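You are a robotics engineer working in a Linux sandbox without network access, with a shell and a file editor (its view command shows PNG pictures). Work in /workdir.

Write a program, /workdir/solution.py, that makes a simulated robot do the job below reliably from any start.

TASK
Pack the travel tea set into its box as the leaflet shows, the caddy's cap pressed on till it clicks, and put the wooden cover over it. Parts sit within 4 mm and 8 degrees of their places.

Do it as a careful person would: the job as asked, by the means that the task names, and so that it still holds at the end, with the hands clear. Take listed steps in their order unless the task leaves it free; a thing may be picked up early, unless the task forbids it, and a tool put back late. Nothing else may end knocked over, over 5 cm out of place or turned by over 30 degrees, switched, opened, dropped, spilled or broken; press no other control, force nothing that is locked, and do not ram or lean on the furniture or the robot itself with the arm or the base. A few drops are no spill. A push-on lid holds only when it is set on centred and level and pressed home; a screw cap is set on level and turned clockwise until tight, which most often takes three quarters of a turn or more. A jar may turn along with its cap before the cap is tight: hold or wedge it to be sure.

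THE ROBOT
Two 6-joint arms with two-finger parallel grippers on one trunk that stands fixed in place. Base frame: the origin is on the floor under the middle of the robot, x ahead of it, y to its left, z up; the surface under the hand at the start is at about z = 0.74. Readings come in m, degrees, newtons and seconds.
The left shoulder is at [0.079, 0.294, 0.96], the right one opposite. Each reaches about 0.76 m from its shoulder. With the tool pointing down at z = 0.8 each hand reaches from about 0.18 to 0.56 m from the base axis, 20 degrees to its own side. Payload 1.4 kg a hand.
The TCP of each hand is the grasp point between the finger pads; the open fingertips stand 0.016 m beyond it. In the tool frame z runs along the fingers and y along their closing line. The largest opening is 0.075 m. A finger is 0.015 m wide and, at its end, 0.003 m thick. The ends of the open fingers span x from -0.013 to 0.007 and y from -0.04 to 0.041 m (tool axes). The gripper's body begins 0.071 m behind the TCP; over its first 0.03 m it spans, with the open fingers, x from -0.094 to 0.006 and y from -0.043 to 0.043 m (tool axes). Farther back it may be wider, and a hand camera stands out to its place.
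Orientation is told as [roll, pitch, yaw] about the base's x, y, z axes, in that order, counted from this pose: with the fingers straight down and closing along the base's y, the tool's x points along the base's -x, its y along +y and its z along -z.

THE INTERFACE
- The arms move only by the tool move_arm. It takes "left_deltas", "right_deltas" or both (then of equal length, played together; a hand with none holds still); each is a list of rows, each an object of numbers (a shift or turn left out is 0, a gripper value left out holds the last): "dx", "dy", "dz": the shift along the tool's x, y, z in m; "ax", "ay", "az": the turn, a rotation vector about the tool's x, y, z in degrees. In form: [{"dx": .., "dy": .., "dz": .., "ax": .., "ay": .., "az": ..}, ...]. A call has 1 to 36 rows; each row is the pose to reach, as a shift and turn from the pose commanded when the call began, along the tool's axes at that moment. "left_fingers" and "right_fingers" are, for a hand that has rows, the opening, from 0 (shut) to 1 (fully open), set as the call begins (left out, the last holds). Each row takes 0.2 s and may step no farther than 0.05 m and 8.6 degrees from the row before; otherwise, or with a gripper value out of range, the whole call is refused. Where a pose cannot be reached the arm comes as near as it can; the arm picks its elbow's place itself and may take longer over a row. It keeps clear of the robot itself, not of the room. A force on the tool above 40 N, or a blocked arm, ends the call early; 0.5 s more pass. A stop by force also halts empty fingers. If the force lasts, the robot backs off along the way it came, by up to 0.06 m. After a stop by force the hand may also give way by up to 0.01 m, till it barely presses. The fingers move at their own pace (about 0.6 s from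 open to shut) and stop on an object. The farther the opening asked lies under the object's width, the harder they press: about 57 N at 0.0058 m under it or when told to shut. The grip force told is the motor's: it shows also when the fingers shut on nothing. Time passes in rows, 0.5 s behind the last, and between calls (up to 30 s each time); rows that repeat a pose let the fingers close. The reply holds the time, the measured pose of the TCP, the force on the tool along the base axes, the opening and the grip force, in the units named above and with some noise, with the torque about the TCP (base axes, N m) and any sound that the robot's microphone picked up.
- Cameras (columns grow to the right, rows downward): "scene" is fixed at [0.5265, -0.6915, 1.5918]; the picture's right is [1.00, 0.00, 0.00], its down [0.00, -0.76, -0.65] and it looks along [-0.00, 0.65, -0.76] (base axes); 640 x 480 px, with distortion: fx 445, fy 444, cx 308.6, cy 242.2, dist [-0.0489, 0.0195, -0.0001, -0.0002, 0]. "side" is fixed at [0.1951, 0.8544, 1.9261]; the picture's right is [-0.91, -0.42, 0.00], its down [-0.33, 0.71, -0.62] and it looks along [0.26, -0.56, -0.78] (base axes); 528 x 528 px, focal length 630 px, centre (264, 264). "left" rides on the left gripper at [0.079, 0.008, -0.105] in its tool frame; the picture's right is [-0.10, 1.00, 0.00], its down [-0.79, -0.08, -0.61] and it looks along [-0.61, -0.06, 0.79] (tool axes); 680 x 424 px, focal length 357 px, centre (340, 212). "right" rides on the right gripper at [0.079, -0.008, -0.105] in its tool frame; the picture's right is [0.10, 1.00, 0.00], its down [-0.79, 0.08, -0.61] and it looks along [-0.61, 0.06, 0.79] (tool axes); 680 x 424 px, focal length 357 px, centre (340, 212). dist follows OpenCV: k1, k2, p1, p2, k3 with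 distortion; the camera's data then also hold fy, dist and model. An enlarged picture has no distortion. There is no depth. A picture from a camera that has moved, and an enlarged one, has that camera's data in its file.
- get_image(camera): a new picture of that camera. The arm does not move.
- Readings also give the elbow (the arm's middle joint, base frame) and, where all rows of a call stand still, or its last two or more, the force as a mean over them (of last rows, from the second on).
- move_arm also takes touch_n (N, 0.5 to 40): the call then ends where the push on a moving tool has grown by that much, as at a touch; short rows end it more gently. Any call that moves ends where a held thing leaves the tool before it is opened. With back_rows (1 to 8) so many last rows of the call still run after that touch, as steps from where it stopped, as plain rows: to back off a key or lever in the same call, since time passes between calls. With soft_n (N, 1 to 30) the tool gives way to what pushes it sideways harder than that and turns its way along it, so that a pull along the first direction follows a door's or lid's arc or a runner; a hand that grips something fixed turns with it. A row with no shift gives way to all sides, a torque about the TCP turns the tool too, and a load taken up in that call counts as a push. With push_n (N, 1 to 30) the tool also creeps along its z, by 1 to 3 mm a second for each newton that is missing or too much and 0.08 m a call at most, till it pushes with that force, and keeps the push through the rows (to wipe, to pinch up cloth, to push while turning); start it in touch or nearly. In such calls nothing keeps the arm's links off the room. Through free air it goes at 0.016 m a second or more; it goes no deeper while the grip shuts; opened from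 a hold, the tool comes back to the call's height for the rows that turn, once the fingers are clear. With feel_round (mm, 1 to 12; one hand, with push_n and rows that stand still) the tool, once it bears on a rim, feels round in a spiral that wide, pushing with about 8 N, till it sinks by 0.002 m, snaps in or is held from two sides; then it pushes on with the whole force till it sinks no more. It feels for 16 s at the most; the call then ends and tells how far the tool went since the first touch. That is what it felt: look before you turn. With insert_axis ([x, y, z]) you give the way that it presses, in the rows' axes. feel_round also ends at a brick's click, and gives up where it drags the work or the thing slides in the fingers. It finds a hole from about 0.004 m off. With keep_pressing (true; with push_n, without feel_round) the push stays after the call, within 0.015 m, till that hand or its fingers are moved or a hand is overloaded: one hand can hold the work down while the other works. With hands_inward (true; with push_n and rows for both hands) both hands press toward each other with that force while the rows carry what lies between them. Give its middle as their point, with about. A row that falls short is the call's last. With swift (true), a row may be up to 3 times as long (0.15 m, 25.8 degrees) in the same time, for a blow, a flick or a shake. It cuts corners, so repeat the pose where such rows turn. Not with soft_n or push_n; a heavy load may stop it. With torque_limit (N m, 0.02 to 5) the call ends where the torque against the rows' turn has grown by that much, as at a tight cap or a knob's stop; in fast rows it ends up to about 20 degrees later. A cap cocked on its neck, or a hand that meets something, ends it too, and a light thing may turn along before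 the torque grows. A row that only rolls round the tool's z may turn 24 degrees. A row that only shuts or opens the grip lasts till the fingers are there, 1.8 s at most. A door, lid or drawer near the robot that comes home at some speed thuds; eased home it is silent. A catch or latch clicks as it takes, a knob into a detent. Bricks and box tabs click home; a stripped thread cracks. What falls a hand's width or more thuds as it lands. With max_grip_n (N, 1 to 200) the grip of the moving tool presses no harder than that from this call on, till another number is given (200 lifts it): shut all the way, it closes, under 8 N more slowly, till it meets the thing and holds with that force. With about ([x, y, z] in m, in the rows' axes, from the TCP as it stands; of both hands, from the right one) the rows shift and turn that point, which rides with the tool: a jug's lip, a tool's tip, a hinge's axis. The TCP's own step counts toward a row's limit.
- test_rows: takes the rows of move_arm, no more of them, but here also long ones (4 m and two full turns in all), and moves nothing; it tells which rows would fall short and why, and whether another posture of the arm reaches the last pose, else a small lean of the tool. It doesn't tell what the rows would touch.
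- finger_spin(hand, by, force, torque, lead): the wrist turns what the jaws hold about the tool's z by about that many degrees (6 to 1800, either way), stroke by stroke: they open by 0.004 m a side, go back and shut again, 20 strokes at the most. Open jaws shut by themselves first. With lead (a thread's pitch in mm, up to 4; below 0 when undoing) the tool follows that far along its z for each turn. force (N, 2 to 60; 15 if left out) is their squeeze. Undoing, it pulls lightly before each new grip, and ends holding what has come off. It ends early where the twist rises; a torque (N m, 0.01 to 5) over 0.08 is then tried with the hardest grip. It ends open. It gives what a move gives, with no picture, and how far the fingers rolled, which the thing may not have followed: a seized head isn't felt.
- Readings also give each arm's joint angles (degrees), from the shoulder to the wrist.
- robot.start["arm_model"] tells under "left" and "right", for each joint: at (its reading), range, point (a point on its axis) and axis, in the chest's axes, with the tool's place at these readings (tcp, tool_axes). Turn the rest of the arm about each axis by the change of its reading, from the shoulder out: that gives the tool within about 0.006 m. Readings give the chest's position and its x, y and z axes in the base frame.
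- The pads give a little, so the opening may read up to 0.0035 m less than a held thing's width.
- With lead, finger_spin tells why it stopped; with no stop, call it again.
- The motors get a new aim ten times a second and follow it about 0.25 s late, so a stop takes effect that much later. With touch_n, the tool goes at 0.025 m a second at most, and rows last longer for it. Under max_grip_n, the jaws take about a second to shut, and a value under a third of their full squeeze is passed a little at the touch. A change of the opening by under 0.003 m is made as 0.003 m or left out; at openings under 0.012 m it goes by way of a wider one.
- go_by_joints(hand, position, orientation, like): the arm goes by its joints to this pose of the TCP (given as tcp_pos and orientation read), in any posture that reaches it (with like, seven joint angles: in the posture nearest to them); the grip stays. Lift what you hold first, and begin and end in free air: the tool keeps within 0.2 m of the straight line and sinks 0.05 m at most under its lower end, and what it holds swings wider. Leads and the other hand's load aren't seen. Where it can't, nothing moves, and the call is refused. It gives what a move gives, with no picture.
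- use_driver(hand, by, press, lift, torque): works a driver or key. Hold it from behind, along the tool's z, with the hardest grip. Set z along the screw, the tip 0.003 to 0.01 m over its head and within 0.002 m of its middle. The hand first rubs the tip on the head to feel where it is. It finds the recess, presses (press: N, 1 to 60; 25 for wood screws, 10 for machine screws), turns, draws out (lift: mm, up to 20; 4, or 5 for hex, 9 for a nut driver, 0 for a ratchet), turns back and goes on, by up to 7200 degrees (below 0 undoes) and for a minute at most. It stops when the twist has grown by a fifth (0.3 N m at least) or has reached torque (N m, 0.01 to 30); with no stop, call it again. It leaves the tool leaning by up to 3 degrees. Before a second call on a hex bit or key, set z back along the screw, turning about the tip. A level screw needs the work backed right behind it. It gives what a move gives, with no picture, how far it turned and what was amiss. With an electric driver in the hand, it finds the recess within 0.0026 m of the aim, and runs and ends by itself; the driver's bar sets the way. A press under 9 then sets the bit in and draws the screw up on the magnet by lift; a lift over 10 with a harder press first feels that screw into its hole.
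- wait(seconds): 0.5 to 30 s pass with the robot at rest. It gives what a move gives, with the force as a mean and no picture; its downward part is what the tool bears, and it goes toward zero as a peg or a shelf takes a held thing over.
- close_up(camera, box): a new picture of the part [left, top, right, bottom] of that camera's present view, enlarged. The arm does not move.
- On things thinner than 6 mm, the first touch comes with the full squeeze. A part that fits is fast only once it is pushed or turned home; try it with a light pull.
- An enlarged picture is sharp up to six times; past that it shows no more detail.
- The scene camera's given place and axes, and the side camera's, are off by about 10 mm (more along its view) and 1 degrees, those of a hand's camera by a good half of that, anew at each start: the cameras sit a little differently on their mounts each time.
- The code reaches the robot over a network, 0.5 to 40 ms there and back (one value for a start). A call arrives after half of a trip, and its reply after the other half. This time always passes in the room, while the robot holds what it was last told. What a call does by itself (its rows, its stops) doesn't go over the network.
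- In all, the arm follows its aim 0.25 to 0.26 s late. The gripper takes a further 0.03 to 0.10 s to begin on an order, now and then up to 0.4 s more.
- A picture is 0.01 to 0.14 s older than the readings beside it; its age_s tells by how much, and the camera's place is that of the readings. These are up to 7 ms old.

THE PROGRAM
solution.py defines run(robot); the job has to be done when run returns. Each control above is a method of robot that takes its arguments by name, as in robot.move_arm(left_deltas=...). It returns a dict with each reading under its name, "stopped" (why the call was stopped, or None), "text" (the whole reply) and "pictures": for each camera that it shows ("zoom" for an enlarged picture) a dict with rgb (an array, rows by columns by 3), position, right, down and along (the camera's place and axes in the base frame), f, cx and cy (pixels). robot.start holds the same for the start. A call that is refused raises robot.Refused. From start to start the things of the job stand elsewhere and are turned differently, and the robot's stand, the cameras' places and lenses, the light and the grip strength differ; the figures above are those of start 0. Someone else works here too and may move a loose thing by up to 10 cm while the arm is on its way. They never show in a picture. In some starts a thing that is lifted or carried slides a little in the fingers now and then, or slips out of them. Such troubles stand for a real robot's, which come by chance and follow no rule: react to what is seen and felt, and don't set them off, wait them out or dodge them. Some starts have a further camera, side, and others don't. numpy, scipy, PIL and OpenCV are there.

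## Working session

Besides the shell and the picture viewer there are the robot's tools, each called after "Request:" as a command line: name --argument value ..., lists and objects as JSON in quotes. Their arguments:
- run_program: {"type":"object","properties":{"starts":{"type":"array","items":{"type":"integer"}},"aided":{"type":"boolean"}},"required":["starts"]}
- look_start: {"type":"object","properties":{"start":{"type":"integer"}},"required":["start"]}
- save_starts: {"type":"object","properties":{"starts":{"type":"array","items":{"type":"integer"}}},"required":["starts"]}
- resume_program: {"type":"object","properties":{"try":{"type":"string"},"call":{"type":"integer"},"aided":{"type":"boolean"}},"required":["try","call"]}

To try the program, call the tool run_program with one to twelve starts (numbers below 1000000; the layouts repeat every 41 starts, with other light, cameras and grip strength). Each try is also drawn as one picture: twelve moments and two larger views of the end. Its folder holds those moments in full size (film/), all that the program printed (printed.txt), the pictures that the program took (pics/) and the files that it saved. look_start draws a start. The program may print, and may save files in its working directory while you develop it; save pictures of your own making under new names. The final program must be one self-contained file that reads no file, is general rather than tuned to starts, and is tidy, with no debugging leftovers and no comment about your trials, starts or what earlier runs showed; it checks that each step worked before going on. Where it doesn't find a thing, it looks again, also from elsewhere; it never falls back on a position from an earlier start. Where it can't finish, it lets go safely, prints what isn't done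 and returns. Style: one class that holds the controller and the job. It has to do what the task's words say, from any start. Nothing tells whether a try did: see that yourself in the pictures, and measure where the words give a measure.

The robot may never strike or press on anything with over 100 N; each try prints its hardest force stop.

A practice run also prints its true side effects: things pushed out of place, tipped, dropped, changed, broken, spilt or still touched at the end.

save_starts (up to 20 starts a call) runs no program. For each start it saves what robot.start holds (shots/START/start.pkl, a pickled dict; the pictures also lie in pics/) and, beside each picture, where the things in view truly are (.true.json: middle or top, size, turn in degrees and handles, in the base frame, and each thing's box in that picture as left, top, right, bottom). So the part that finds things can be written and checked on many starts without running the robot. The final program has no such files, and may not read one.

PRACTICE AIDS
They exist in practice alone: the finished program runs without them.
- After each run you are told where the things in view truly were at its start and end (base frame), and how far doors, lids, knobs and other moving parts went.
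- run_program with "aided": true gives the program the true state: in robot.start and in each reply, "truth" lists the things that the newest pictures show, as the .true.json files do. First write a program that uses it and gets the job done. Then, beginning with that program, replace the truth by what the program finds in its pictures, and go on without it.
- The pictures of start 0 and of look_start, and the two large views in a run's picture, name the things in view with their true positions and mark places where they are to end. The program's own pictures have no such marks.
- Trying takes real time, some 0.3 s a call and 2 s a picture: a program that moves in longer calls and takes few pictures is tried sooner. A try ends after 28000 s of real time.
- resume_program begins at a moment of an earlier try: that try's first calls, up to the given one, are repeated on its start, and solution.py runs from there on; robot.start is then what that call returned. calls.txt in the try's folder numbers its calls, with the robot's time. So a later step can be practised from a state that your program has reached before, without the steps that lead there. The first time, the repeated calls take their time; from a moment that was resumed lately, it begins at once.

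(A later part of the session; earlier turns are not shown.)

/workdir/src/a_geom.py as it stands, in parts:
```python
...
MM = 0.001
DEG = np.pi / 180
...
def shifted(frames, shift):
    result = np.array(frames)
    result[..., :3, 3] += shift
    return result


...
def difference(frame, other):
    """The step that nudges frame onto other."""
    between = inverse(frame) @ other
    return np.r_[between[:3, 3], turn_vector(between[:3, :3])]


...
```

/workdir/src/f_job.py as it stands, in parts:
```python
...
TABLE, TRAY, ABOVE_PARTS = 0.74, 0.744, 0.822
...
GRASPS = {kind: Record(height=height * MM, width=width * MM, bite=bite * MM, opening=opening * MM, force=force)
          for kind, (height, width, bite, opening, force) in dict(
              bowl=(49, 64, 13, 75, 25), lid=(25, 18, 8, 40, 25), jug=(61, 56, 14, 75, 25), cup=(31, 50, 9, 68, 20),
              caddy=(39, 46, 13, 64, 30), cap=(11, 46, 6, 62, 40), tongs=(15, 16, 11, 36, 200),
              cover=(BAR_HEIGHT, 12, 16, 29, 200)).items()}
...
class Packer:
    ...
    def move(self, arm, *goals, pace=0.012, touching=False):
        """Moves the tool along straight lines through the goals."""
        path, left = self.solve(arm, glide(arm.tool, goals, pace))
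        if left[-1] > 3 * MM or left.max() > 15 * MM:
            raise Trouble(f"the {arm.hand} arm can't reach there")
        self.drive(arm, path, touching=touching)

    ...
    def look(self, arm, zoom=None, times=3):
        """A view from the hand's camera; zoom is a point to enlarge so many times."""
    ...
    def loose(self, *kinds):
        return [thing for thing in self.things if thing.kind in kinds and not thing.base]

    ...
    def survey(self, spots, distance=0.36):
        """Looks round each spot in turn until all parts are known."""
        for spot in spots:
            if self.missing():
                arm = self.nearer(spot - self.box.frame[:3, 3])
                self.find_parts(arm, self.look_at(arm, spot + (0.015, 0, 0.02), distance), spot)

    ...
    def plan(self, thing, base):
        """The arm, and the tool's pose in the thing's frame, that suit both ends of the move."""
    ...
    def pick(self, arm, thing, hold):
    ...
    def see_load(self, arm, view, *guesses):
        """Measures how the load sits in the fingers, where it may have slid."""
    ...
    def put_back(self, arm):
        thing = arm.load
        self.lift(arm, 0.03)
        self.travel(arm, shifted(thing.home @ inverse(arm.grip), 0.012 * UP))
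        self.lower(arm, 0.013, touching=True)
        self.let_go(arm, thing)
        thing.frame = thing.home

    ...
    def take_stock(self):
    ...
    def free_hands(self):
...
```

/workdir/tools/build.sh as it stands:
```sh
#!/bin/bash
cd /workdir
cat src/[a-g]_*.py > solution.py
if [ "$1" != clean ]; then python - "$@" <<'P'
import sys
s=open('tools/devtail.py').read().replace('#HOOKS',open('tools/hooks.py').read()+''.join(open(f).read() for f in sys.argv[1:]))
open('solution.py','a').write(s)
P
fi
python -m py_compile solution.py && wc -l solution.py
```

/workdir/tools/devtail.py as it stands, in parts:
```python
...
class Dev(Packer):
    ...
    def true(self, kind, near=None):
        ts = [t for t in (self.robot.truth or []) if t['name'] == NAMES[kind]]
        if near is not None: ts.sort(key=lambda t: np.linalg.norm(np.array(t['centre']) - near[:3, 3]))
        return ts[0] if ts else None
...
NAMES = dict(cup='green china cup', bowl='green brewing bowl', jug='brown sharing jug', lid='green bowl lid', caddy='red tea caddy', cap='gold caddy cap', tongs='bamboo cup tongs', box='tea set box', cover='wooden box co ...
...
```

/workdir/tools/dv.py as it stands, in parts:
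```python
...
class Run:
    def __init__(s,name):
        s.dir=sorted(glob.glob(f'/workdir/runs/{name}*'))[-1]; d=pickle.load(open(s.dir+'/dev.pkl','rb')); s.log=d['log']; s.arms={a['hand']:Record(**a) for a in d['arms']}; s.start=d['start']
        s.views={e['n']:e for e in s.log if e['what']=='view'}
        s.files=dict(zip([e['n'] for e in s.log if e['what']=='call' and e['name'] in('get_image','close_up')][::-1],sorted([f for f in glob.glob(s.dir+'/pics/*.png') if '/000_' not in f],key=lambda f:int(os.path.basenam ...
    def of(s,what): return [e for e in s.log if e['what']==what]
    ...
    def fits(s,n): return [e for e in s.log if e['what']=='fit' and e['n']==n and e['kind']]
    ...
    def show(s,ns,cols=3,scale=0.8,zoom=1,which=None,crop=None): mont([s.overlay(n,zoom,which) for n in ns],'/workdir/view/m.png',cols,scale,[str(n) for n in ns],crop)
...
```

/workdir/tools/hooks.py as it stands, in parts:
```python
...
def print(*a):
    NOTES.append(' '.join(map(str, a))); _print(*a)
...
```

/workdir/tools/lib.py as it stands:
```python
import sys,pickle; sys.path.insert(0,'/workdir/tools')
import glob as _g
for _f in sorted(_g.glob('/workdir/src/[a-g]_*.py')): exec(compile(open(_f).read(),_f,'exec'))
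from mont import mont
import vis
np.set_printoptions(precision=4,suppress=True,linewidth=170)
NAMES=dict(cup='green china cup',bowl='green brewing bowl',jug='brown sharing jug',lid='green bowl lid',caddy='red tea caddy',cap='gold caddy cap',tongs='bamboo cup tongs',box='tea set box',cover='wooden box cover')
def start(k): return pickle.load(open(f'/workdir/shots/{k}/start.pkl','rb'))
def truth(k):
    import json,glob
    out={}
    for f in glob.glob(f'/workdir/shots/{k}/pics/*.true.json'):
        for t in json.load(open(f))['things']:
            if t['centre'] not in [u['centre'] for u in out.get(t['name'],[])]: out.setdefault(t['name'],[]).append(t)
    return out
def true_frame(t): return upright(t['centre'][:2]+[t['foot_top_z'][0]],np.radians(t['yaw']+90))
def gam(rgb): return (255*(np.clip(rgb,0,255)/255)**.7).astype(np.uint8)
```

```bash
cd /workdir/tools && sed -i "s|s.dir=sorted(glob.glob(f'/workdir/runs/{name}\*'))\[-1\];|s.dir=f'/workdir/runs/{name}' if os.path.isdir(f'/workdir/runs/{name}') else sorted(glob.glob(f'/workdir/runs/{name}*'))[-1];|" dv.py && python - <<'P'
from dv import *
R=Run('022_start1')
print([(n,e['hand'],e['zoom']) for n,e in R.views.items()])
ns=[n for n in R.views if 33<=n<=57]
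R.show(ns,4,0.62)
for n in ns:
    for e in R.fits(n):
        if e['kind']=='cup' : m=e['match']; print(n,(m['frame'][:3,3]*1000).round(1),round(m['quality'],2),round(m['seen'],2),m['count'])
for t in R.views[33]['truth']: print(t['name'],t['centre'])
P
```

```text
[(4, 'left', False), (6, 'left', False), (8, 'left', False), (10, 'left', False), (12, 'left', False), (14, 'left', False), (16, 'left', False), (19, 'right', False), (21, 'right', False), (23, 'right', False), (25, 'right', False), (27, 'right', False), (29, 'right', False), (31, 'right', False), (33, 'right', False), (35, 'right', False), (36, 'right', True), (37, 'right', True), (38, 'right', True), (39, 'right', True), (42, 'left', False), (43, 'left', True), (44, 'left', True), (45, 'left', True), (46, 'left', True), (47, 'left', True), (49, 'left', False), (52, 'right', False), (55, 'left', False), (57, 'left', False), (60, 'right', False), (63, 'left', False), (65, 'left', False), (68, 'right', False), (71, 'left', False), (73, 'left', False), (76, 'right', False), (79, 'left', False)]
35 [ 507.9 -491.5  744.7] 0.41 1.0 61
35 [ 519.2 -309.2  743.3] 0.44 1.0 65
35 [ 437.7 -357.4  743.9] 0.22 1.0 30
35 [ 450.9 -456.6  744. ] 0.17 1.0 25
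35 [ 529.1 -492.6  744.5] 0.18 1.0 26
35 [ 439.3 -436.4  743.9] 0.19 1.0 28
35 [ 521.8 -512.4  744.4] 0.24 1.0 35
35 [ 387.5 -514.3  744. ] 0.1 1.0 14
42 [494.3 141.6 742.9] 0.69 0.79 79
42 [484.2 324.  744.4] 0.3 1.0 44
42 [405.1 132.9 743.3] 0.54 1.0 75
42 [471.1 234.7 744.2] 0.19 1.0 27
42 [392.7 221.1 744.2] 0.52 0.88 51
45 [495.2 141.  740.8] 0.71 0.82 84
45 [495.1 141.  740.9] 0.71 0.82 85
45 [494.8 141.2 741.6] 0.69 0.81 81
45 [494.8 141.2 741.7] 0.68 0.82 81
46 [405.6 132.1 741.4] 0.79 1.0 111
46 [405.6 132.2 741.4] 0.79 1.0 110
46 [405.3 132.7 743. ] 0.79 1.0 110
46 [405.2 132.7 743.1] 0.78 1.0 108
47 [392.9 221.1 741.9] 1.0 0.98 110
47 [392.9 221.1 741.9] 1.0 0.98 110
47 [392.9 221.1 741.9] 1.0 0.98 110
47 [392.9 221.1 742. ] 1.0 0.97 109
52 [ 508.5 -491.7  743.9] 0.63 1.0 41
52 [ 519.1 -311.1  743.9] 0.0 1.0 0
52 [ 437.6 -428.   744. ] 0.16 1.0 20
52 [ 505.4 -354.9  743.9] 0.11 0.7 10
52 [ 387.5 -514.1  744.4] 0.12 1.0 17
52 [ 436.6 -356.9  743.9] 0.22 1.0 26
52 [ 386.4 -472.2  745.1] 0.09 1.0 12
55 [405.4 131.7 742.8] 0.0 1.0 0
55 [494.3 140.5 743.7] 0.88 0.97 51
55 [471.1 234.1 744.2] 0.19 1.0 27
55 [392.7 220.2 744.1] 0.45 0.96 48
55 [467.4 268.  744.4] 0.08 1.0 11
tea set box [0.47, -0.106, 0.756]
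green brewing bowl [0.506, -0.505, 0.769]
green bowl lid [0.501, 0.215, 0.758]
brown sharing jug [0.488, 0.306, 0.775]
green china cup [0.506, 0.123, 0.76]
green china cup [0.399, 0.295, 0.76]
green china cup [0.405, 0.206, 0.76]
green china cup [0.416, 0.116, 0.76]
red tea caddy [0.5, -0.323, 0.774]
bamboo cup tongs [0.415, -0.415, 0.752]
wooden box cover [0.702, -0.109, 0.801]
gold caddy cap [0.502, -0.41, 0.752]
green t-shirt [0.523, 0.518, 0.746]
cream tea tray [0.465, 0.211, 0.747]
cream tea tray [0.47, -0.415, 0.747]
```

View /workdir/view/m.png

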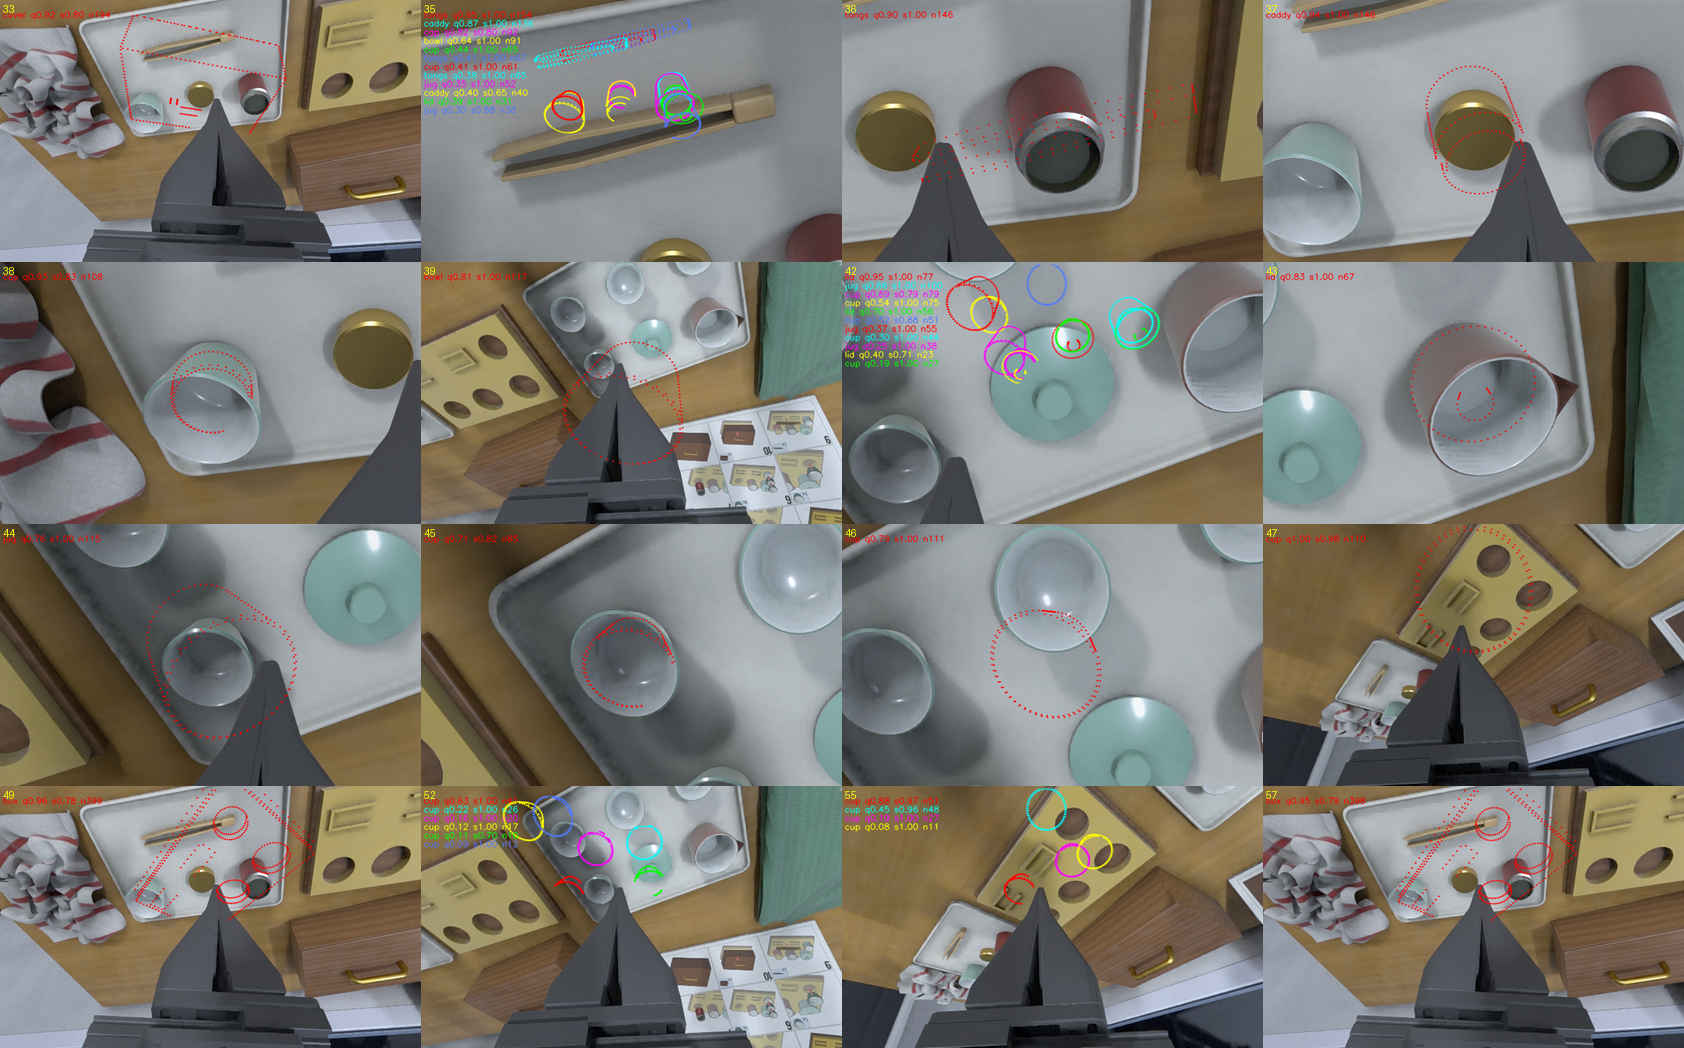

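```bash
cd /workdir/tools && sed -i "s|if '/000_' not in f\]|if '/000_' not in f and '_scene' not in f]|" dv.py && python - <<'P'
from dv import *
R=Run('022_start6')
ns=[n for n in R.views if 168<=n<=190 or 252<=n<=270]
R.show(ns,5,0.5)
for e in R.of('call'):
    if e['n'] in (167,168,169,171,172,251,252,253,255,256): 
        o=e['out']; print(e['n'],e['name'],e['kw'],o['t'],o['left_tcp_pos'],o['left_width'],o['left_grip_force'],o.get('heard'),o['stopped'])
for n in (170,173,177,186,254,257,261):
    if n in R.views: print(n,[(t['centre'],t['tilt']) for t in R.views[n]['truth'] if t['name']=='green china cup'])
print(ns)
P
sed -n 165,175p ../runs/022_start6/calls.txt | cut -c1-200
```

```text
167 move_arm {} 378.3 [0.4987, 0.2021, 0.7825] 0.0683 0.0 None None
168 move_arm {'max_grip_n': 20, 'left_fingers': 0.0} 380.5 [0.4976, 0.2022, 0.7807] 0.0486 16.1 None None
169 move_arm {} 382.4 [0.4977, 0.2031, 0.7996] 0.0486 16.3 None None
171 move_arm {} 384.7 [0.4936, 0.1952, 0.8344] 0.0368 0.0 None stopped in row 6 (left hand): the held thing left the tool; the commanded pose is now the measured one
172 move_arm {} 386.9 [0.4942, 0.196, 0.8729] 0.0 44.1 None None
251 move_arm {} 530.8 [0.4072, 0.3858, 0.7813] 0.0678 0.2 None None
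252 move_arm {'max_grip_n': 20, 'left_fingers': 0.0} 532.9 [0.4071, 0.3851, 0.7805] 0.0483 16.5 None None
253 move_arm {} 534.9 [0.4057, 0.3845, 0.7992] 0.0483 16.6 None None
255 move_arm {} 538.9 [0.4092, 0.2884, 0.8377] 0.0214 0.1 None stopped in row 10 (left hand): the held thing left the tool; the commanded pose is now the measured one
256 move_arm {} 541.1 [0.4087, 0.2877, 0.8728] 0.0 44.5 None None
170 [([0.501, 0.203, 0.778], 1), ([0.412, 0.385, 0.76], 0), ([0.41, 0.295, 0.76], 0), ([0.412, 0.205, 0.76], 0)]
254 [([0.416, 0.071, 0.778], 0), ([0.41, 0.384, 0.778], 0), ([0.417, 0.071, 0.788], 0), ([0.417, 0.072, 0.768], 0)]
[170, 174, 176, 178, 180, 181, 183, 185, 187, 189, 190, 254, 258, 260, 262, 264, 265, 268]
165 375.7 s move_arm
166 375.8 s get_image
167 378.3 s move_arm
168 380.5 s move_arm
169 382.4 s move_arm
170 382.5 s get_image
171 384.7 s move_arm
172 386.9 s move_arm
173 390.3 s move_arm
174 390.3 s get_image
175 395.5 s move_arm
```

View /workdir/view/m.png

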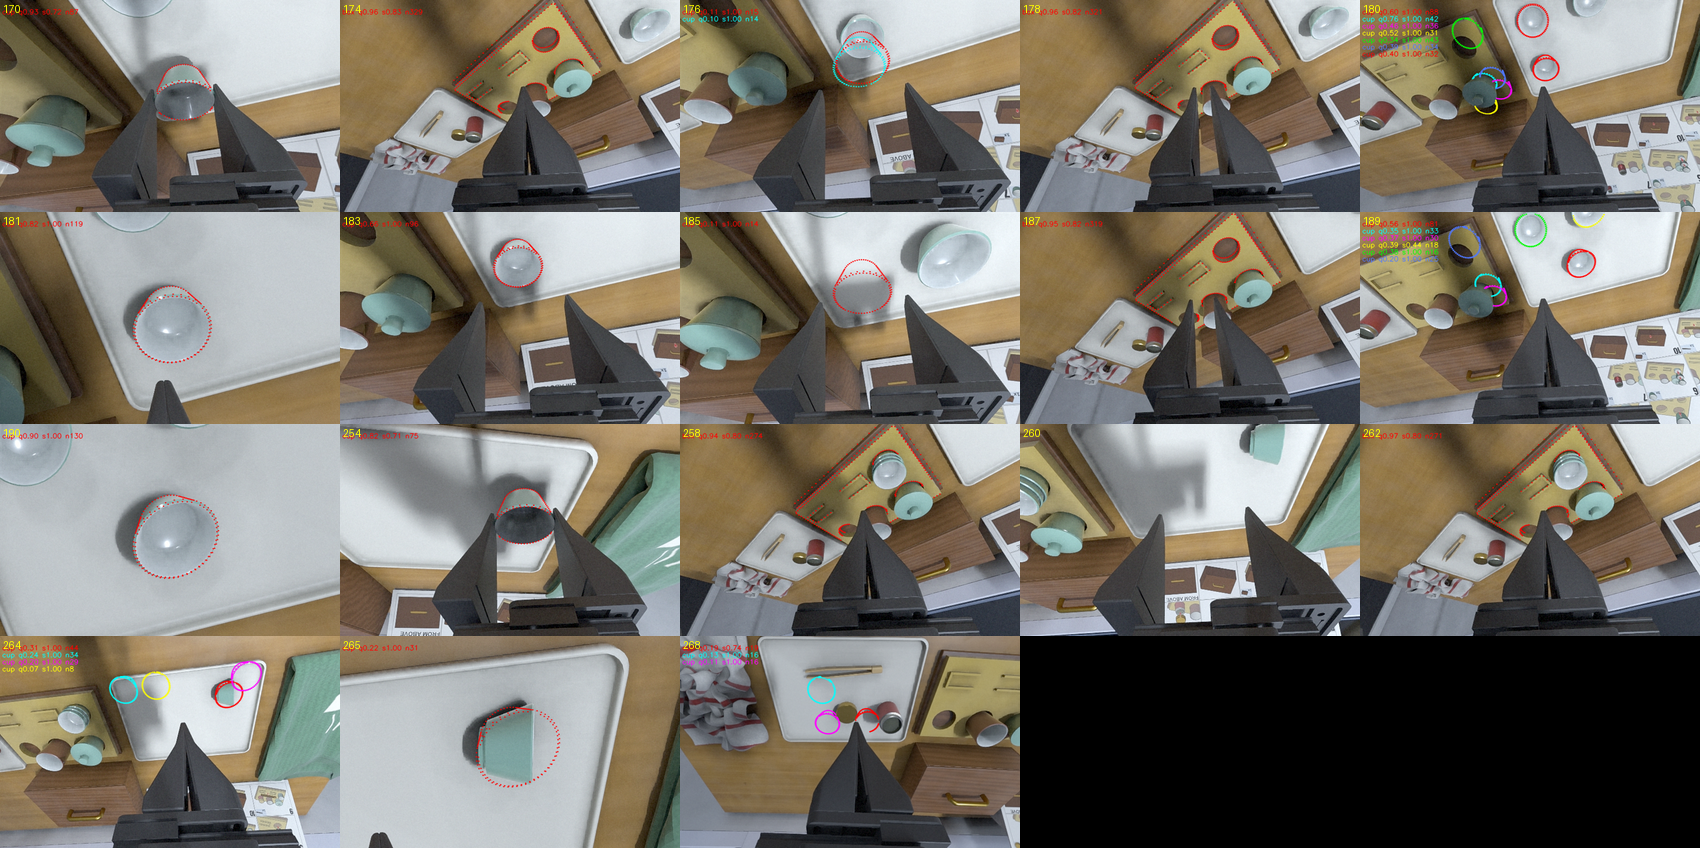

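```bash
cd /workdir && grep -l "held thing left" runs/*/printed.txt; grep -h "held thing left" runs/0[01]*/printed.txt runs/02[01]*/printed.txt | cut -c1-150; for r in 011_start0 012_start0 013_start0; do echo == $r; cut -c1-150 runs/$r/printed.txt | head -70; done
```

```text
runs/013_start0/printed.txt
runs/022_start6/printed.txt
   [345] !! stopped in row 9 (right hand): the held thing left the tool; the commanded pose is now the measured one ['stopped in row 9 (right hand): t
<run_path>.Trouble: the right arm stopped: stopped in row 9 (right hand): the held thing left the tool; the commanded pose is now the measured one
== 011_start0
[31] calibrated left 7 rms 0.7 right 7 rms 0.6 true-belief [  2.59 -12.23   0.  ] tilt 0 yaw -1.8
[59] picked bowl right tilt 37 w 62.4 calls 9 grip-plan [ 2.34 -1.58 -0.16 -0.79  1.43  0.14]
[67] placed calls 8
[70] inspect bowl [ 0.6  -0.34 -0.71 -0.44 -0.96 48.11] true [0.544, 0.067, 0.777] tilt 0
[79] picked lid left tilt 17 w 17.2 calls 9 grip-plan [-0.69  0.13  1.05  0.23 -0.19 -0.2 ]
[87] placed calls 8
[90] inspect lid [ -1.98  -1.03   0.68  -0.37   0.38 -72.39] true [0.545, 0.066, 0.81] tilt 0
[101] picked jug left tilt 29 w 55.2 calls 8 grip-plan [ 0.91 -0.13  2.98 -0.06 -0.74  0.11]
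[107] placed calls 6
[110] inspect jug [ 0.02  0.66 -0.02 -0.29  0.46 -0.12] true [0.549, -0.011, 0.783] tilt 0
[118] picked cup left tilt 13 w 48.8 calls 8 grip-plan [ 2.01  0.11  1.91  1.14  0.11 -0.09]
[124] placed calls 6
[127] inspect cup [  1.86  -0.91  -0.54   0.24   0.17 -17.68] true [0.464, 0.068, 0.768] tilt 0
[135] picked cup left tilt 13 w 48.4 calls 8 grip-plan [0.63 0.18 3.42 0.27 0.05 0.17]
[143] placed calls 8
[146] inspect cup [ -0.67   0.2    3.17   0.23   0.41 -12.03] true [0.464, 0.068, 0.768] tilt 0
real 405 cpu 33 sim 271.2 calls 146
Traceback (most recent call last):
  File "solution.py", line 1294, in run
    try: p.run()
         ~~~~~^^
  File "solution.py", line 1212, in run
    packed[kind] = self.pack(kind, packed[base])
                   ~~~~~~~~~^^^^^^^^^^^^^^^^^^^^
  File "solution.py", line 1191, in pack
    self.inspect(arm, thing, base)
    ~~~~~~~~~~~~^^^^^^^^^^^^^^^^^^
  File "solution.py", line 1286, in _inspect
    try: Packer.inspect(self, arm, thing, base)
         ~~~~~~~~~~~~~~^^^^^^^^^^^^^^^^^^^^^^^^
  File "solution.py", line 1174, in inspect
    raise Trouble(f"the {thing.kind} doesn't sit in its place")
<run_path>.Trouble: the cup doesn't sit in its place
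== 012_start0
[31] calibrated left 7 rms 0.6 right 7 rms 0.7 true-belief [  2.59 -12.07   0.  ] tilt 0 yaw -1.8
[31] step bowl
[59] picked bowl right tilt 37 w 62.4 calls 9 [ 0.6 -0.9  1.7 -0.7  0.   0.1]
[66] placed calls 7
[69] inspect bowl [-1.5 -0.7  1.7 -0.2  0.7 48. ]
Trying again, as the box isn't where it was.
[71] step bowl
[80] picked bowl left tilt 17 w 62.8 calls 9 [ 0.2  0.9 -0.   0.2 -0.3 -0.2]
[91] placed calls 11
[94] inspect bowl [-1.5  1.1 -0.6  0.3  0.1 48.1]
[94] step lid
[102] picked lid left tilt 22 w 17.2 calls 8 [-2.2  0.2 -0.3  0.4  0.4  0.1]
[111] placed calls 9
[114] inspect lid [  0.4  -0.4   0.3  -0.8  -0.8 -71.7]
[114] step jug
[125] picked jug left tilt 29 w 55.2 calls 8 [ 1.3 -0.6  1.6  0.4 -0.2  0.1]
[132] placed calls 7
[138] inspect jug [-1.9  0.3 -0.  -1.   0.2  0.3]
[138] step cup
[146] picked cup left tilt 13 w 48.8 calls 8 [0.6 0.1 3.  0.5 0.4 0.1]
[153] placed calls 7
[156] inspect cup [  3.1  -2.5  -1.3  -1.8  -2.6 -17.8]
Trying again, as the cup doesn't sit in its place.
[158] step cup
[166] picked cup left tilt 13 w 48.8 calls 8 [-0.3  0.3  1.   0.2  0.1 -0.2]
[175] placed calls 9
[178] inspect cup [ 0.9 -0.3 -0.1  0.1 -0.  -6. ]
[178] step cup
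[186] picked cup left tilt 14 w 48.8 calls 8 [-1.   0.5  2.   0.6  0.5  0.1]
[195] placed calls 9
[198] inspect cup [ -0.9   0.3   0.2   0.4   0.3 -11.6]
[198] step cup
[206] picked cup left tilt 14 w 48.4 calls 8 [1.  0.4 1.9 0.8 0.6 0.2]
[213] placed calls 7
[216] inspect cup [  0.9   0.   -0.    0.2  -0.2 -12. ]
[216] step cup
[224] picked cup left tilt 14 w 48.4 calls 8 [ 0.5  0.7  0.6  0.6  0.9 -0.1]
[231] placed calls 7
[234] inspect cup [  0.3   0.1  -0.1  -0.2   0.1 -24. ]
[234] step caddy
[243] picked caddy right tilt 17 w 44.8 calls 9 [-0.6 -0.2  1.6 -0.1 -0.5 -0.1]
[254] placed calls 11
[257] inspect caddy [-0.2 -0.2 -0.9  0.1 -0.1 -6.1]
[257] step cap
[265] picked cap right tilt 22 w 44.8 calls 8 [-1.1 -0.1  0.4 -0.3  1.  -0.2]
[274] placed calls 9
   [275] !! None ['heard: snap']
[278] inspect cap [ 2.9  1.6  1.4  1.4 -3.5 30.2]
Trying again, as the cap doesn't sit in its place.
Trying again, as the box is nowhere to be seen.
Trying again, as the box is nowhere to be seen.
Trying again, as the box is nowhere to be seen.
real 938 cpu 92 sim 548.1 calls 310
Traceback (most recent call last):
  File "solution.py", line 1438, in run
    try: p.run()
         ~~~~~^^
  File "solution.py", line 1342, in run
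    self.work()
    ~~~~~~~~~^^
  File "solution.py", line 1336, in work
    self.persist(self.advance, 5, self.recover)
    ~~~~~~~~~~~~^^^^^^^^^^^^^^^^^^^^^^^^^^^^^^^
  File "solution.py", line 1327, in persist
    remedy()
    ~~~~~~^^
== 013_start0
[257] step cap
[265] picked cap right tilt 22 w 45.2 calls 8 [ 0.2 -0.1  1.2 -0.3  0.6 -0.4]
[276] placed calls 11
   [277] !! None ['heard: snap']
[280] step tongs
[288] picked tongs right tilt 14 w 14.4 calls 8 [ 0.1  0.7  2.6  1.1  0.8 -0.3]
[299] placed calls 11
[302] inspect tongs [ 3.9 -3.3  2.2  3.9 -2.  -1.4]
Trying again, as the tongs doesn't sit in its place.
[304] step tongs
Trying again, as the tongs can't be made out in the fingers.
[319] step tongs
[327] picked tongs right tilt 14 w 14.4 calls 8 [-0.3 -0.2  2.6  1.5  2.  -0.8]
[328] placed calls 1
Trying again, as the right arm fell short.
Trying again, as the right arm fell short.
[336] step tongs
[344] picked tongs right tilt 26 w 14.4 calls 8 [ 0.   1.2  2.2 -0.7  1.3 -0.5]
   [345] !! stopped in row 9 (right hand): the held thing left the tool; the commanded pose is now the measured one ['stopped in row 9 (right hand): t
[345] placed calls 1
real 306 cpu 21 sim 605.3 calls 345
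Traceback (most recent call last):
  File "solution.py", line 1467, in run
    try: p.run()
         ~~~~~^^
  File "solution.py", line 1370, in run
    self.work()
    ~~~~~~~~~^^
  File "solution.py", line 1364, in work
    self.persist(self.advance, 5, self.recover)
    ~~~~~~~~~~~~^^^^^^^^^^^^^^^^^^^^^^^^^^^^^^^
  File "solution.py", line 1356, in persist
    return step()
  File "solution.py", line 1405, in advance
    super().advance()
    ~~~~~~~~~~~~~~~^^
  File "solution.py", line 1336, in advance
    self.pack(kind, base)
    ~~~~~~~~~^^^^^^^^^^^^
  File "solution.py", line 1297, in pack
    self.deliver(arm, base, arm)
    ~~~~~~~~~~~~^^^^^^^^^^^^^^^^
  File "solution.py", line 1193, in deliver
    self.place(arm, base, eye)
    ~~~~~~~~~~^^^^^^^^^^^^^^^^
  File "solution.py", line 1445, in _place
    try: Packer.place(self, arm, base, eye)
         ~~~~~~~~~~~~^^^^^^^^^^^^^^^^^^^^^^
  File "solution.py", line 1205, in place
    self.travel(arm, shifted(base.frame @ spot, above * UP) @ inverse(arm.grip))
    ~~~~~~~~~~~^^^^^^^^^^^^^^^^^^^^^^^^^^^^^^^^^^^^^^^^^^^^^^^^^^^^^^^^^^^^^^^^^
  File "solution.py", line 831, in travel
    self.drive(arm, self.route(arm, goal, max(arm.width, opening or 0)), opening)
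    ~~~~~~~~~~^^^^^^^^^^^^^^^^^^^^^^^^^^^^^^^^^^^^^^^^^^^^^^^^^^^^^^^^^^^^^^^^^^^
  File "solution.py", line 1413, in drive
    try: return super().drive(arm, path, *a, **k)
                ~~~~~~~~~~~~~^^^^^^^^^^^^^^^^^^^^
  File "solution.py", line 788, in drive
    self.send(arm, commands + commands[-1:], opening)
    ~~~~~~~~~^^^^^^^^^^^^^^^^^^^^^^^^^^^^^^^^^^^^^^^^
  File "solution.py", line 775, in send
    raise Trouble(f"the {arm.hand} arm stopped: {self.reply['stopped']}")
<run_path>.Trouble: the right arm stopped: stopped in row 9 (right hand): the held thing left the tool; the commanded pose is now the measured one
```

```bash
cd /workdir && for r in 022_start3 022_start4 022_start7 022_start15; do echo == $r; grep -v "  miss" runs/$r/notes.txt | cut -c1-170; done
```

```text
== 022_start3
[31] calibrated left 7 rms 0.7 right 7 rms 0.8 true-belief [ 1.12 -9.02  0.  ] tilt 0 yaw -1.2
[31] step bowl
[59] picked bowl right tilt 37 w 62.2 calls 9 [ 2.7 -1.1  3.4 -0.7  0.1 -0. ]
[66] placed calls 7
[69] seated bowl True [-0.5  0.1 -1.8  0.9  0.2 54.6]
[69] step lid
[78] picked lid left tilt 14 w 17.3 calls 9 [ 0.7 -0.1  1.5  0.1 -0.4  0.2]
[87] placed calls 9
[90] seated lid True [ -1.   -1.    1.1  -1.8  -1.2 -77.9]
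[90] step jug
[101] picked jug left tilt 14 w 55.2 calls 8 [ 1.1 -1.1  2.3  0.4  0.5 -0. ]
[108] placed calls 7
[114] seated jug True [-0.1  2.  -0.3  2.2  0.7  1.2]
[114] step cup
[122] picked cup left tilt 13 w 48.6 calls 8 [0.6 0.3 0.8 0.5 0.1 0.2]
[129] placed calls 7
[132] seated cup True [ -0.3   0.5   0.1   0.2   0.3 -11.7]
[132] step cup
[140] picked cup left tilt 14 w 48.6 calls 8 [ 2.2  0.3  2.4  0.6  0.1 -0.1]
[147] placed calls 7
[150] seated cup True [ -0.2   0.5   0.1  -0.1   0.1 -18. ]
[150] step cup
[158] picked cup left tilt 14 w 48.6 calls 8 [1.1 0.6 1.6 0.6 0.7 0.1]
[165] placed calls 7
[168] seated cup True [ 0.4  0.1 -0.   0.2 -0.  -6. ]
[168] step cup
[176] picked cup left tilt 14 w 48.8 calls 8 [-0.5  0.6  2.2  1.3  1.   0. ]
[183] placed calls 7
[186] seated cup True [  0.2   0.3   0.2  -0.    0.2 -12.1]
[186] step caddy
[195] picked caddy right tilt 14 w 44.6 calls 9 [-0.9 -0.5  2.  -0.3 -0.4 -0.1]
[202] placed calls 7
[205] seated caddy True [ 0.7  0.3  0.2  0.3 -0.7 -6.3]
[205] step cap
[213] picked cap right tilt 14 w 45.0 calls 8 [-0.1 -0.1  1.5 -0.6  0.7  0.1]
[224] placed calls 11
   [226] !! None ['heard: snap']
[230] seated cap True [ 0.3  0.   1.  -0.3  0.8 36.2]
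[230] step tongs
[238] picked tongs right tilt 14 w 14.7 calls 8 [-0.2  0.9 -1.2  0.9 -0.2  0.5]
[252] placed calls 14
[255] seated tongs None [-0.3  0.7 -9.7 -0.1  0.8 -0. ]
[257] seated tongs True [ 0.3  1.  -0.1 -0.4  0.1  0.4]
[257] step cover
[260] seated tongs True [ 0.5  1.1 -0.1 -0.5 -0.2  0.2]
[260] seated cap True [ 1.5  0.5  0.  -0.3  0.4 36. ]
[260] seated jug True [-0.2  1.8  0.1  0.8  0.1  1.1]
[260] seated lid None [ -1.   -1.    1.1  -1.8  -1.2 -77.9]
[262] seated lid True [  1.4  -0.8   0.3  -0.4   0.  -77.9]
[262] seated cup True [  0.7   0.2  -0.1  -0.2  -0.1 -12.2]
[274] picked cover left tilt 47 w 11.5 calls 9 [ 2.   0.4 -0.3  0.6 -0.4  1.4]
[280] placed calls 6
[284] seated cover True [ 0.4 -1.4  0.2 -0.2 -0.5 -0.5]
VERDICT OK 
== 022_start4
[31] calibrated left 7 rms 1.1 right 7 rms 0.9 true-belief [ -2.6  -15.01   0.  ] tilt 0 yaw -2.0
[31] step bowl
[58] picked bowl right tilt 26 w 62.3 calls 9 [ 0.9 -1.1  2.1 -0.8  0.6  0. ]
[67] placed calls 9
[70] seated bowl True [-1.5 -0.3  0.   0.3  0.2 47.9]
[70] step lid
[79] picked lid left tilt 17 w 16.9 calls 9 [0.2 0.1 0.5 0.5 0.2 0. ]
[91] placed calls 12
[94] seated lid True [ -0.1   0.   -0.2  -0.3  -0.3 -66.3]
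[94] step jug
[105] picked jug left tilt 25 w 55.4 calls 8 [ 0.5 -0.9  0.3  0.3  0.4 -0.3]
[112] placed calls 7
[118] seated jug True [-2.3 -0.9 -0.2 -0.7  1.3  0.8]
[118] step cup
[126] picked cup left tilt 13 w 49.0 calls 8 [1.2 0.3 2.1 1.  0.3 0. ]
[133] placed calls 7
[136] seated cup True [  2.4  -1.1  -0.1   0.   -0.1 -23.5]
[136] step cup
[144] picked cup left tilt 17 w 49.0 calls 8 [0.3 0.1 2.4 0.6 0.4 0.3]
[158] placed calls 14
[161] seated cup True [-0.4  0.9  0.2  0.1  0.3  6.4]
[161] step cup
[169] picked cup left tilt 14 w 48.6 calls 8 [0.4 0.  1.2 0.6 0.9 0.1]
[176] placed calls 7
[179] seated cup True [ 0.3  0.1  0.1  0.2  0.2 -6. ]
[179] step cup
[187] picked cup left tilt 13 w 48.6 calls 8 [ 1.2  0.8  2.   1.1  1.  -0.2]
[196] placed calls 9
[199] seated cup True [  0.9  -0.2  -0.    0.1  -0.  -23.5]
[199] step caddy
[208] picked caddy right tilt 14 w 45.0 calls 9 [-2.2 -0.6  0.9 -1.2  0.1  0. ]
[221] placed calls 13
[224] seated caddy True [-1.3 -0.8 -0.6 -0.   0.7 24.2]
[224] step cap
[232] picked cap right tilt 14 w 44.6 calls 8 [-0.  -0.1  2.4 -0.9  1.   0.1]
[241] placed calls 9
   [242] !! None ['heard: snap']
[246] seated cap True [ 2.5 -0.3  1.1 -0.3 -0.4 11.6]
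[246] step tongs
[254] picked tongs right tilt 14 w 15.1 calls 8 [-0.   2.2 -0.1  0.7 -0.9  0.2]
[263] placed calls 9
[266] seated tongs None [ 0.1  4.2 -0.8 -0.  -1.5 -0.3]
[268] seated tongs True [ 0.3  1.4 -0.1 -0.1 -0.5  0. ]
[268] step cover
[272] seated tongs True [ 0.3  0.8  0.  -0.5 -0.4 -0.6]
[272] seated cap None [ 2.5 -0.3  1.1 -0.3 -0.4 11.6]
[274] seated cap True [ 2.3 -2.3  0.6 -0.3  0.1 11.4]
[274] seated jug True [-1.6  0.7 -0.5  0.8  1.2  0.6]
[274] seated lid None [ -0.1   0.   -0.2  -0.3  -0.3 -66.3]
[276] seated lid True [ -0.3  -0.    0.3   0.2   0.7 -66.3]
[276] seated cup True [  0.6  -0.5   0.5  -0.6  -2.  -23.5]
[288] picked cover right tilt 55 w 11.5 calls 9 [-0.2  0.1  1.2 -0.2  0.   0.5]
[294] placed calls 6
[298] seated cover True [-1.   1.5  0.2  0.2  0.1  0.1]
VERDICT OK cup [ 3.7 -0.9  0. ] tilt 0 yaw 0
== 022_start7
[31] calibrated left 7 rms 0.8 right 7 rms 1.2 true-belief [8.38 2.75 0.  ] tilt 0 yaw 0.6
[31] step bowl
[57] picked bowl right tilt 21 w 63.0 calls 9 [-0.9 -1.1  0.3 -1.4  0.8  0.1]
[64] placed calls 7
[67] seated bowl True [ 1.9 -1.4  0.1  0.5  0.2 54.5]
[67] step lid
[76] picked lid left tilt 34 w 17.1 calls 9 [-1.1  0.2 -0.7  0.2  0.7 -0.1]
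[85] placed calls 9
[88] seated lid True [  1.3   0.5   0.1  -0.5  -0.4 -77.9]
[88] step jug
[99] picked jug left tilt 42 w 55.2 calls 8 [-0.6  1.2  2.5  0.7  0.2  0. ]
[110] placed calls 11
[116] seated jug True [ 0.2  0.9 -0.2 -0.3  0.   0.3]
[116] step cup
[127] picked cup left tilt 14 w 48.3 calls 11 [-1.4  0.7  0.3  0.4  1.1  0.1]
[134] placed calls 7
[137] seated cup True [-1.5  1.5 -0.4 -0.   0.3 -5.9]
[137] step cup
Trying again, as the fingers don't get round the cup.
[152] step cup
[160] picked cup left tilt 18 w 48.6 calls 8 [ 1.7 -1.3  3.7  0.5  0.2  0.1]
[181] placed calls 21
[184] seated cup True [ 1.3 -1.8  0.5  0.3  0.1 -0.3]
[184] step cup
[192] picked cup left tilt 17 w 48.3 calls 8 [ 2.1 -0.3 -1.8  0.5  0.3  0.2]
[199] placed calls 7
[202] seated cup True [  0.9   0.1   0.1  -0.1   0.1 -23.6]
[202] step cup
[210] picked cup left tilt 18 w 48.3 calls 8 [-0.4  0.2  0.2  0.5  0.8 -0.1]
[217] placed calls 7
[220] seated cup True [-0.6  0.3 -0.2  0.  -0.2  0.1]
[220] step caddy
[229] picked caddy right tilt 14 w 45.0 calls 9 [-2.  -0.   1.3 -1.   0.1 -0.2]
[238] placed calls 9
[241] seated caddy True [-0.1  0.1  0.   0.1 -0.6 24.1]
[241] step cap
[249] picked cap right tilt 13 w 44.7 calls 8 [-1.3 -0.4  1.1 -1.2  0.9 -0.2]
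[258] placed calls 9
   [260] !! None ['heard: snap']
[264] seated cap True [  1.6  -0.6   0.3  -0.1   0.7 -12. ]
[264] step tongs
[272] picked tongs right tilt 14 w 15.3 calls 8 [ 0.   3.7 -0.1 -0.5  0.7 -0.3]
[281] placed calls 9
[284] seated tongs None [-2.2  2.5 -1.1  0.3 -0.7  0.2]
[286] seated tongs True [ 0.4  1.7  0.2  0.6 -1.3  1.1]
[286] step cover
[290] seated tongs True [ 0.5  1.7 -0.   0.1 -0.5  0.3]
[290] seated cap None [  1.6  -0.6   0.3  -0.1   0.7 -12. ]
Trying again, as the left arm fell short.
[294] step cover
[297] seated tongs True [ 0.5  0.9  0.  -0.8 -0.8  0. ]
[297] seated cap None [  1.6  -0.6   0.3  -0.1   0.7 -12. ]
[299] seated cap True [  0.3  -2.    0.7   0.3   0.  -11.7]
[299] seated jug True [-0.3  0.8 -0.  -0.1 -0.3  0.5]
[299] seated lid True [  1.6  -0.   -0.3  -0.3  -0.7 -77.7]
[299] seated cup None [-0.6  0.3 -0.2  0.  -0.2  0.1]
[301] seated cup True [-0.8  0.4  0.2  1.4 -2.   0.3]
[313] picked cover right tilt 59 w 11.4 calls 9 [-0.3  1.7  0.7 -0.2  0.4  0.6]
[319] placed calls 6
[323] seated cover True [ 0.3  1.2 -0.2  0.1 -0.1  0.1]
VERDICT OK bowl [ 3.3 -1.7  0. ] tilt 0 yaw 0; lid [ 3.4 -0.7  0. ] tilt 0 yaw 0
== 022_start15
[31] calibrated left 7 rms 1.1 right 7 rms 0.6 true-belief [8.91 1.8  0.  ] tilt 0 yaw -0.1
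[31] step bowl
[60] picked bowl right tilt 13 w 62.6 calls 12 [ 1.  -1.2  3.5 -0.5  0.2  0.1]
[67] placed calls 7
[70] seated bowl True [-1.2  0.2  0.   0.3  0.4 48.4]
[70] step lid
[79] picked lid left tilt 34 w 17.0 calls 9 [-1.   0.  -0.8  0.2  0.3 -0.1]
[86] placed calls 7
[89] seated lid True [  0.4  -0.    0.1  -0.2  -0.7 -96.1]
[89] step jug
[100] picked jug left tilt 46 w 54.5 calls 8 [-1.3  1.8 -0.4  0.7  0.3 -0. ]
[107] placed calls 7
[113] seated jug True [ 0.6 -1.3 -0.2 -1.1  0.3 -0.3]
[113] step cup
[121] picked cup left tilt 17 w 48.6 calls 8 [ 0.7 -0.3  2.3  0.1  0.2  0.1]
[128] placed calls 7
[131] seated cup True [ -0.7   1.2   0.1  -0.1   0.3 -18. ]
[131] step cup
[140] picked cup right tilt 13 w 48.6 calls 9 [0.5 1.  2.6 0.9 0.4 0.2]
[147] placed calls 7
[150] seated cup True [ 0.9 -0.7  0.1 -0.3  0.6 18. ]
[150] step cup
[159] picked cup left tilt 17 w 48.9 calls 9 [ 0.5  0.1  0.4  0.5  0.3 -0.3]
[166] placed calls 7
[169] seated cup True [ -1.1   0.5  -0.    0.4  -0.3 -29.9]
[169] step cup
[177] picked cup left tilt 18 w 48.3 calls 8 [ 1.8 -0.   1.   0.7  0.7  0.2]
[184] placed calls 7
[187] seated cup True [ -0.4  -0.1   0.2   0.1   0.1 -12.2]
[187] step caddy
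[199] picked caddy right tilt 14 w 45.1 calls 12 [ 0.5 -0.2  1.9 -0.6 -0.4 -0.2]
[206] placed calls 7
[209] seated caddy True [-1.2 -0.3 -0.4 -0.1  0.2 17.7]
[209] step cap
[217] picked cap right tilt 14 w 45.1 calls 8 [ 1.8 -1.1  2.4 -0.9  0.6 -0.1]
[228] placed calls 11
   [229] !! None ['heard: snap']
[233] seated cap True [ 1.   0.1  0.7 -0.  -0.3 11.7]
[233] step tongs
[241] picked tongs right tilt 14 w 13.2 calls 8 [-0.1 -1.5 -1.3 -1.5  1.4  0. ]
[253] placed calls 12
[256] seated tongs True [-0.5 -1.6  0.2 -0.9  0.6 -0.6]
[256] step cover
[260] seated tongs True [-0.5 -1.5  0.  -0.3 -0.4 -0.5]
[260] seated cap None [ 1.   0.1  0.7 -0.  -0.3 11.7]
[262] seated cap True [ 0.5 -1.7  0.8  0.1 -0.3 11.7]
[262] seated jug True [ 0.4 -0.3  0.1 -0.7 -0.  -0.3]
[262] seated lid None [  0.4  -0.    0.1  -0.2  -0.7 -96.1]
[264] seated lid True [  0.3  -0.4   0.4   0.7   0.2 -96.2]
[264] seated cup True [  0.   -0.4  -0.2  -0.1   0.2 -12.3]
[276] picked cover right tilt 47 w 11.6 calls 9 [ 1.7 -0.1 -0.7 -0.1 -0.   0.2]
[282] placed calls 6
[286] seated cover True [ 1.  -0.7 -0.3  0.  -0.  -0.2]
VERDICT OK 
```

```bash
cd /workdir && cat > /tmp/exp1.py <<'P'
RESUME = ('022_start6', 162)
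def _work(self):
    arm = self.arms[0]
    for k, (bite, force) in enumerate([(15, 200)] * 5 + [(9, 200)] * 3 + [(15, 20)] * 3):
        GRASPS['cup'].bite, GRASPS['cup'].force = bite * MM, force
        try:
            self.take_stock()
            cups = sorted(self.loose('cup'), key=lambda t: t.frame[1, 3]); thing = cups[k % len(cups)]
            a, hold = self.plan(thing, self.box)
            self.pick(a, thing, hold)
            def rel():
                v = self.look(a); t = self.true('cup', thing.frame); g = a.grip
                self.see_load(a, v)
                return (difference(g, a.grip) / np.repeat([MM, DEG], 3)).round(1), t['tilt'], a.width
            start = a.tool
            self.move(a, shifted(start, (0, 0, 0.04)), shifted(start, (0, 0.05, 0.04)), pace=0.028); r1 = rel()
            self.move(a, shifted(start, (0, -0.03, 0.04)), shifted(start, (0, 0, 0.01)), pace=0.028); r2 = rel()
            print(k, bite, force, r1, r2, self.reply[a.hand + '_grip_force'])
            self.put_back(a)
        except Trouble as e:
            print(k, bite, force, 'TROUBLE', e, self.robot.n)
            try:
                self.free_hands()
                for t in self.loose('cup'): self.things.remove(t)
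                self.survey([np.r_[self.box.home[:2, 3], TRAY] + (dx, 0.3, 0) for dx in (0, -0.04)])
                print([(t['centre'], t['tilt']) for t in self.robot.truth if t['name'] == NAMES['cup']])
            except Trouble as e: print('  again', e)
Dev.work = _work
Dev.take_stock = lambda self: None
P
tools/build.sh /tmp/exp1.py
```

```text
1648 solution.py
```

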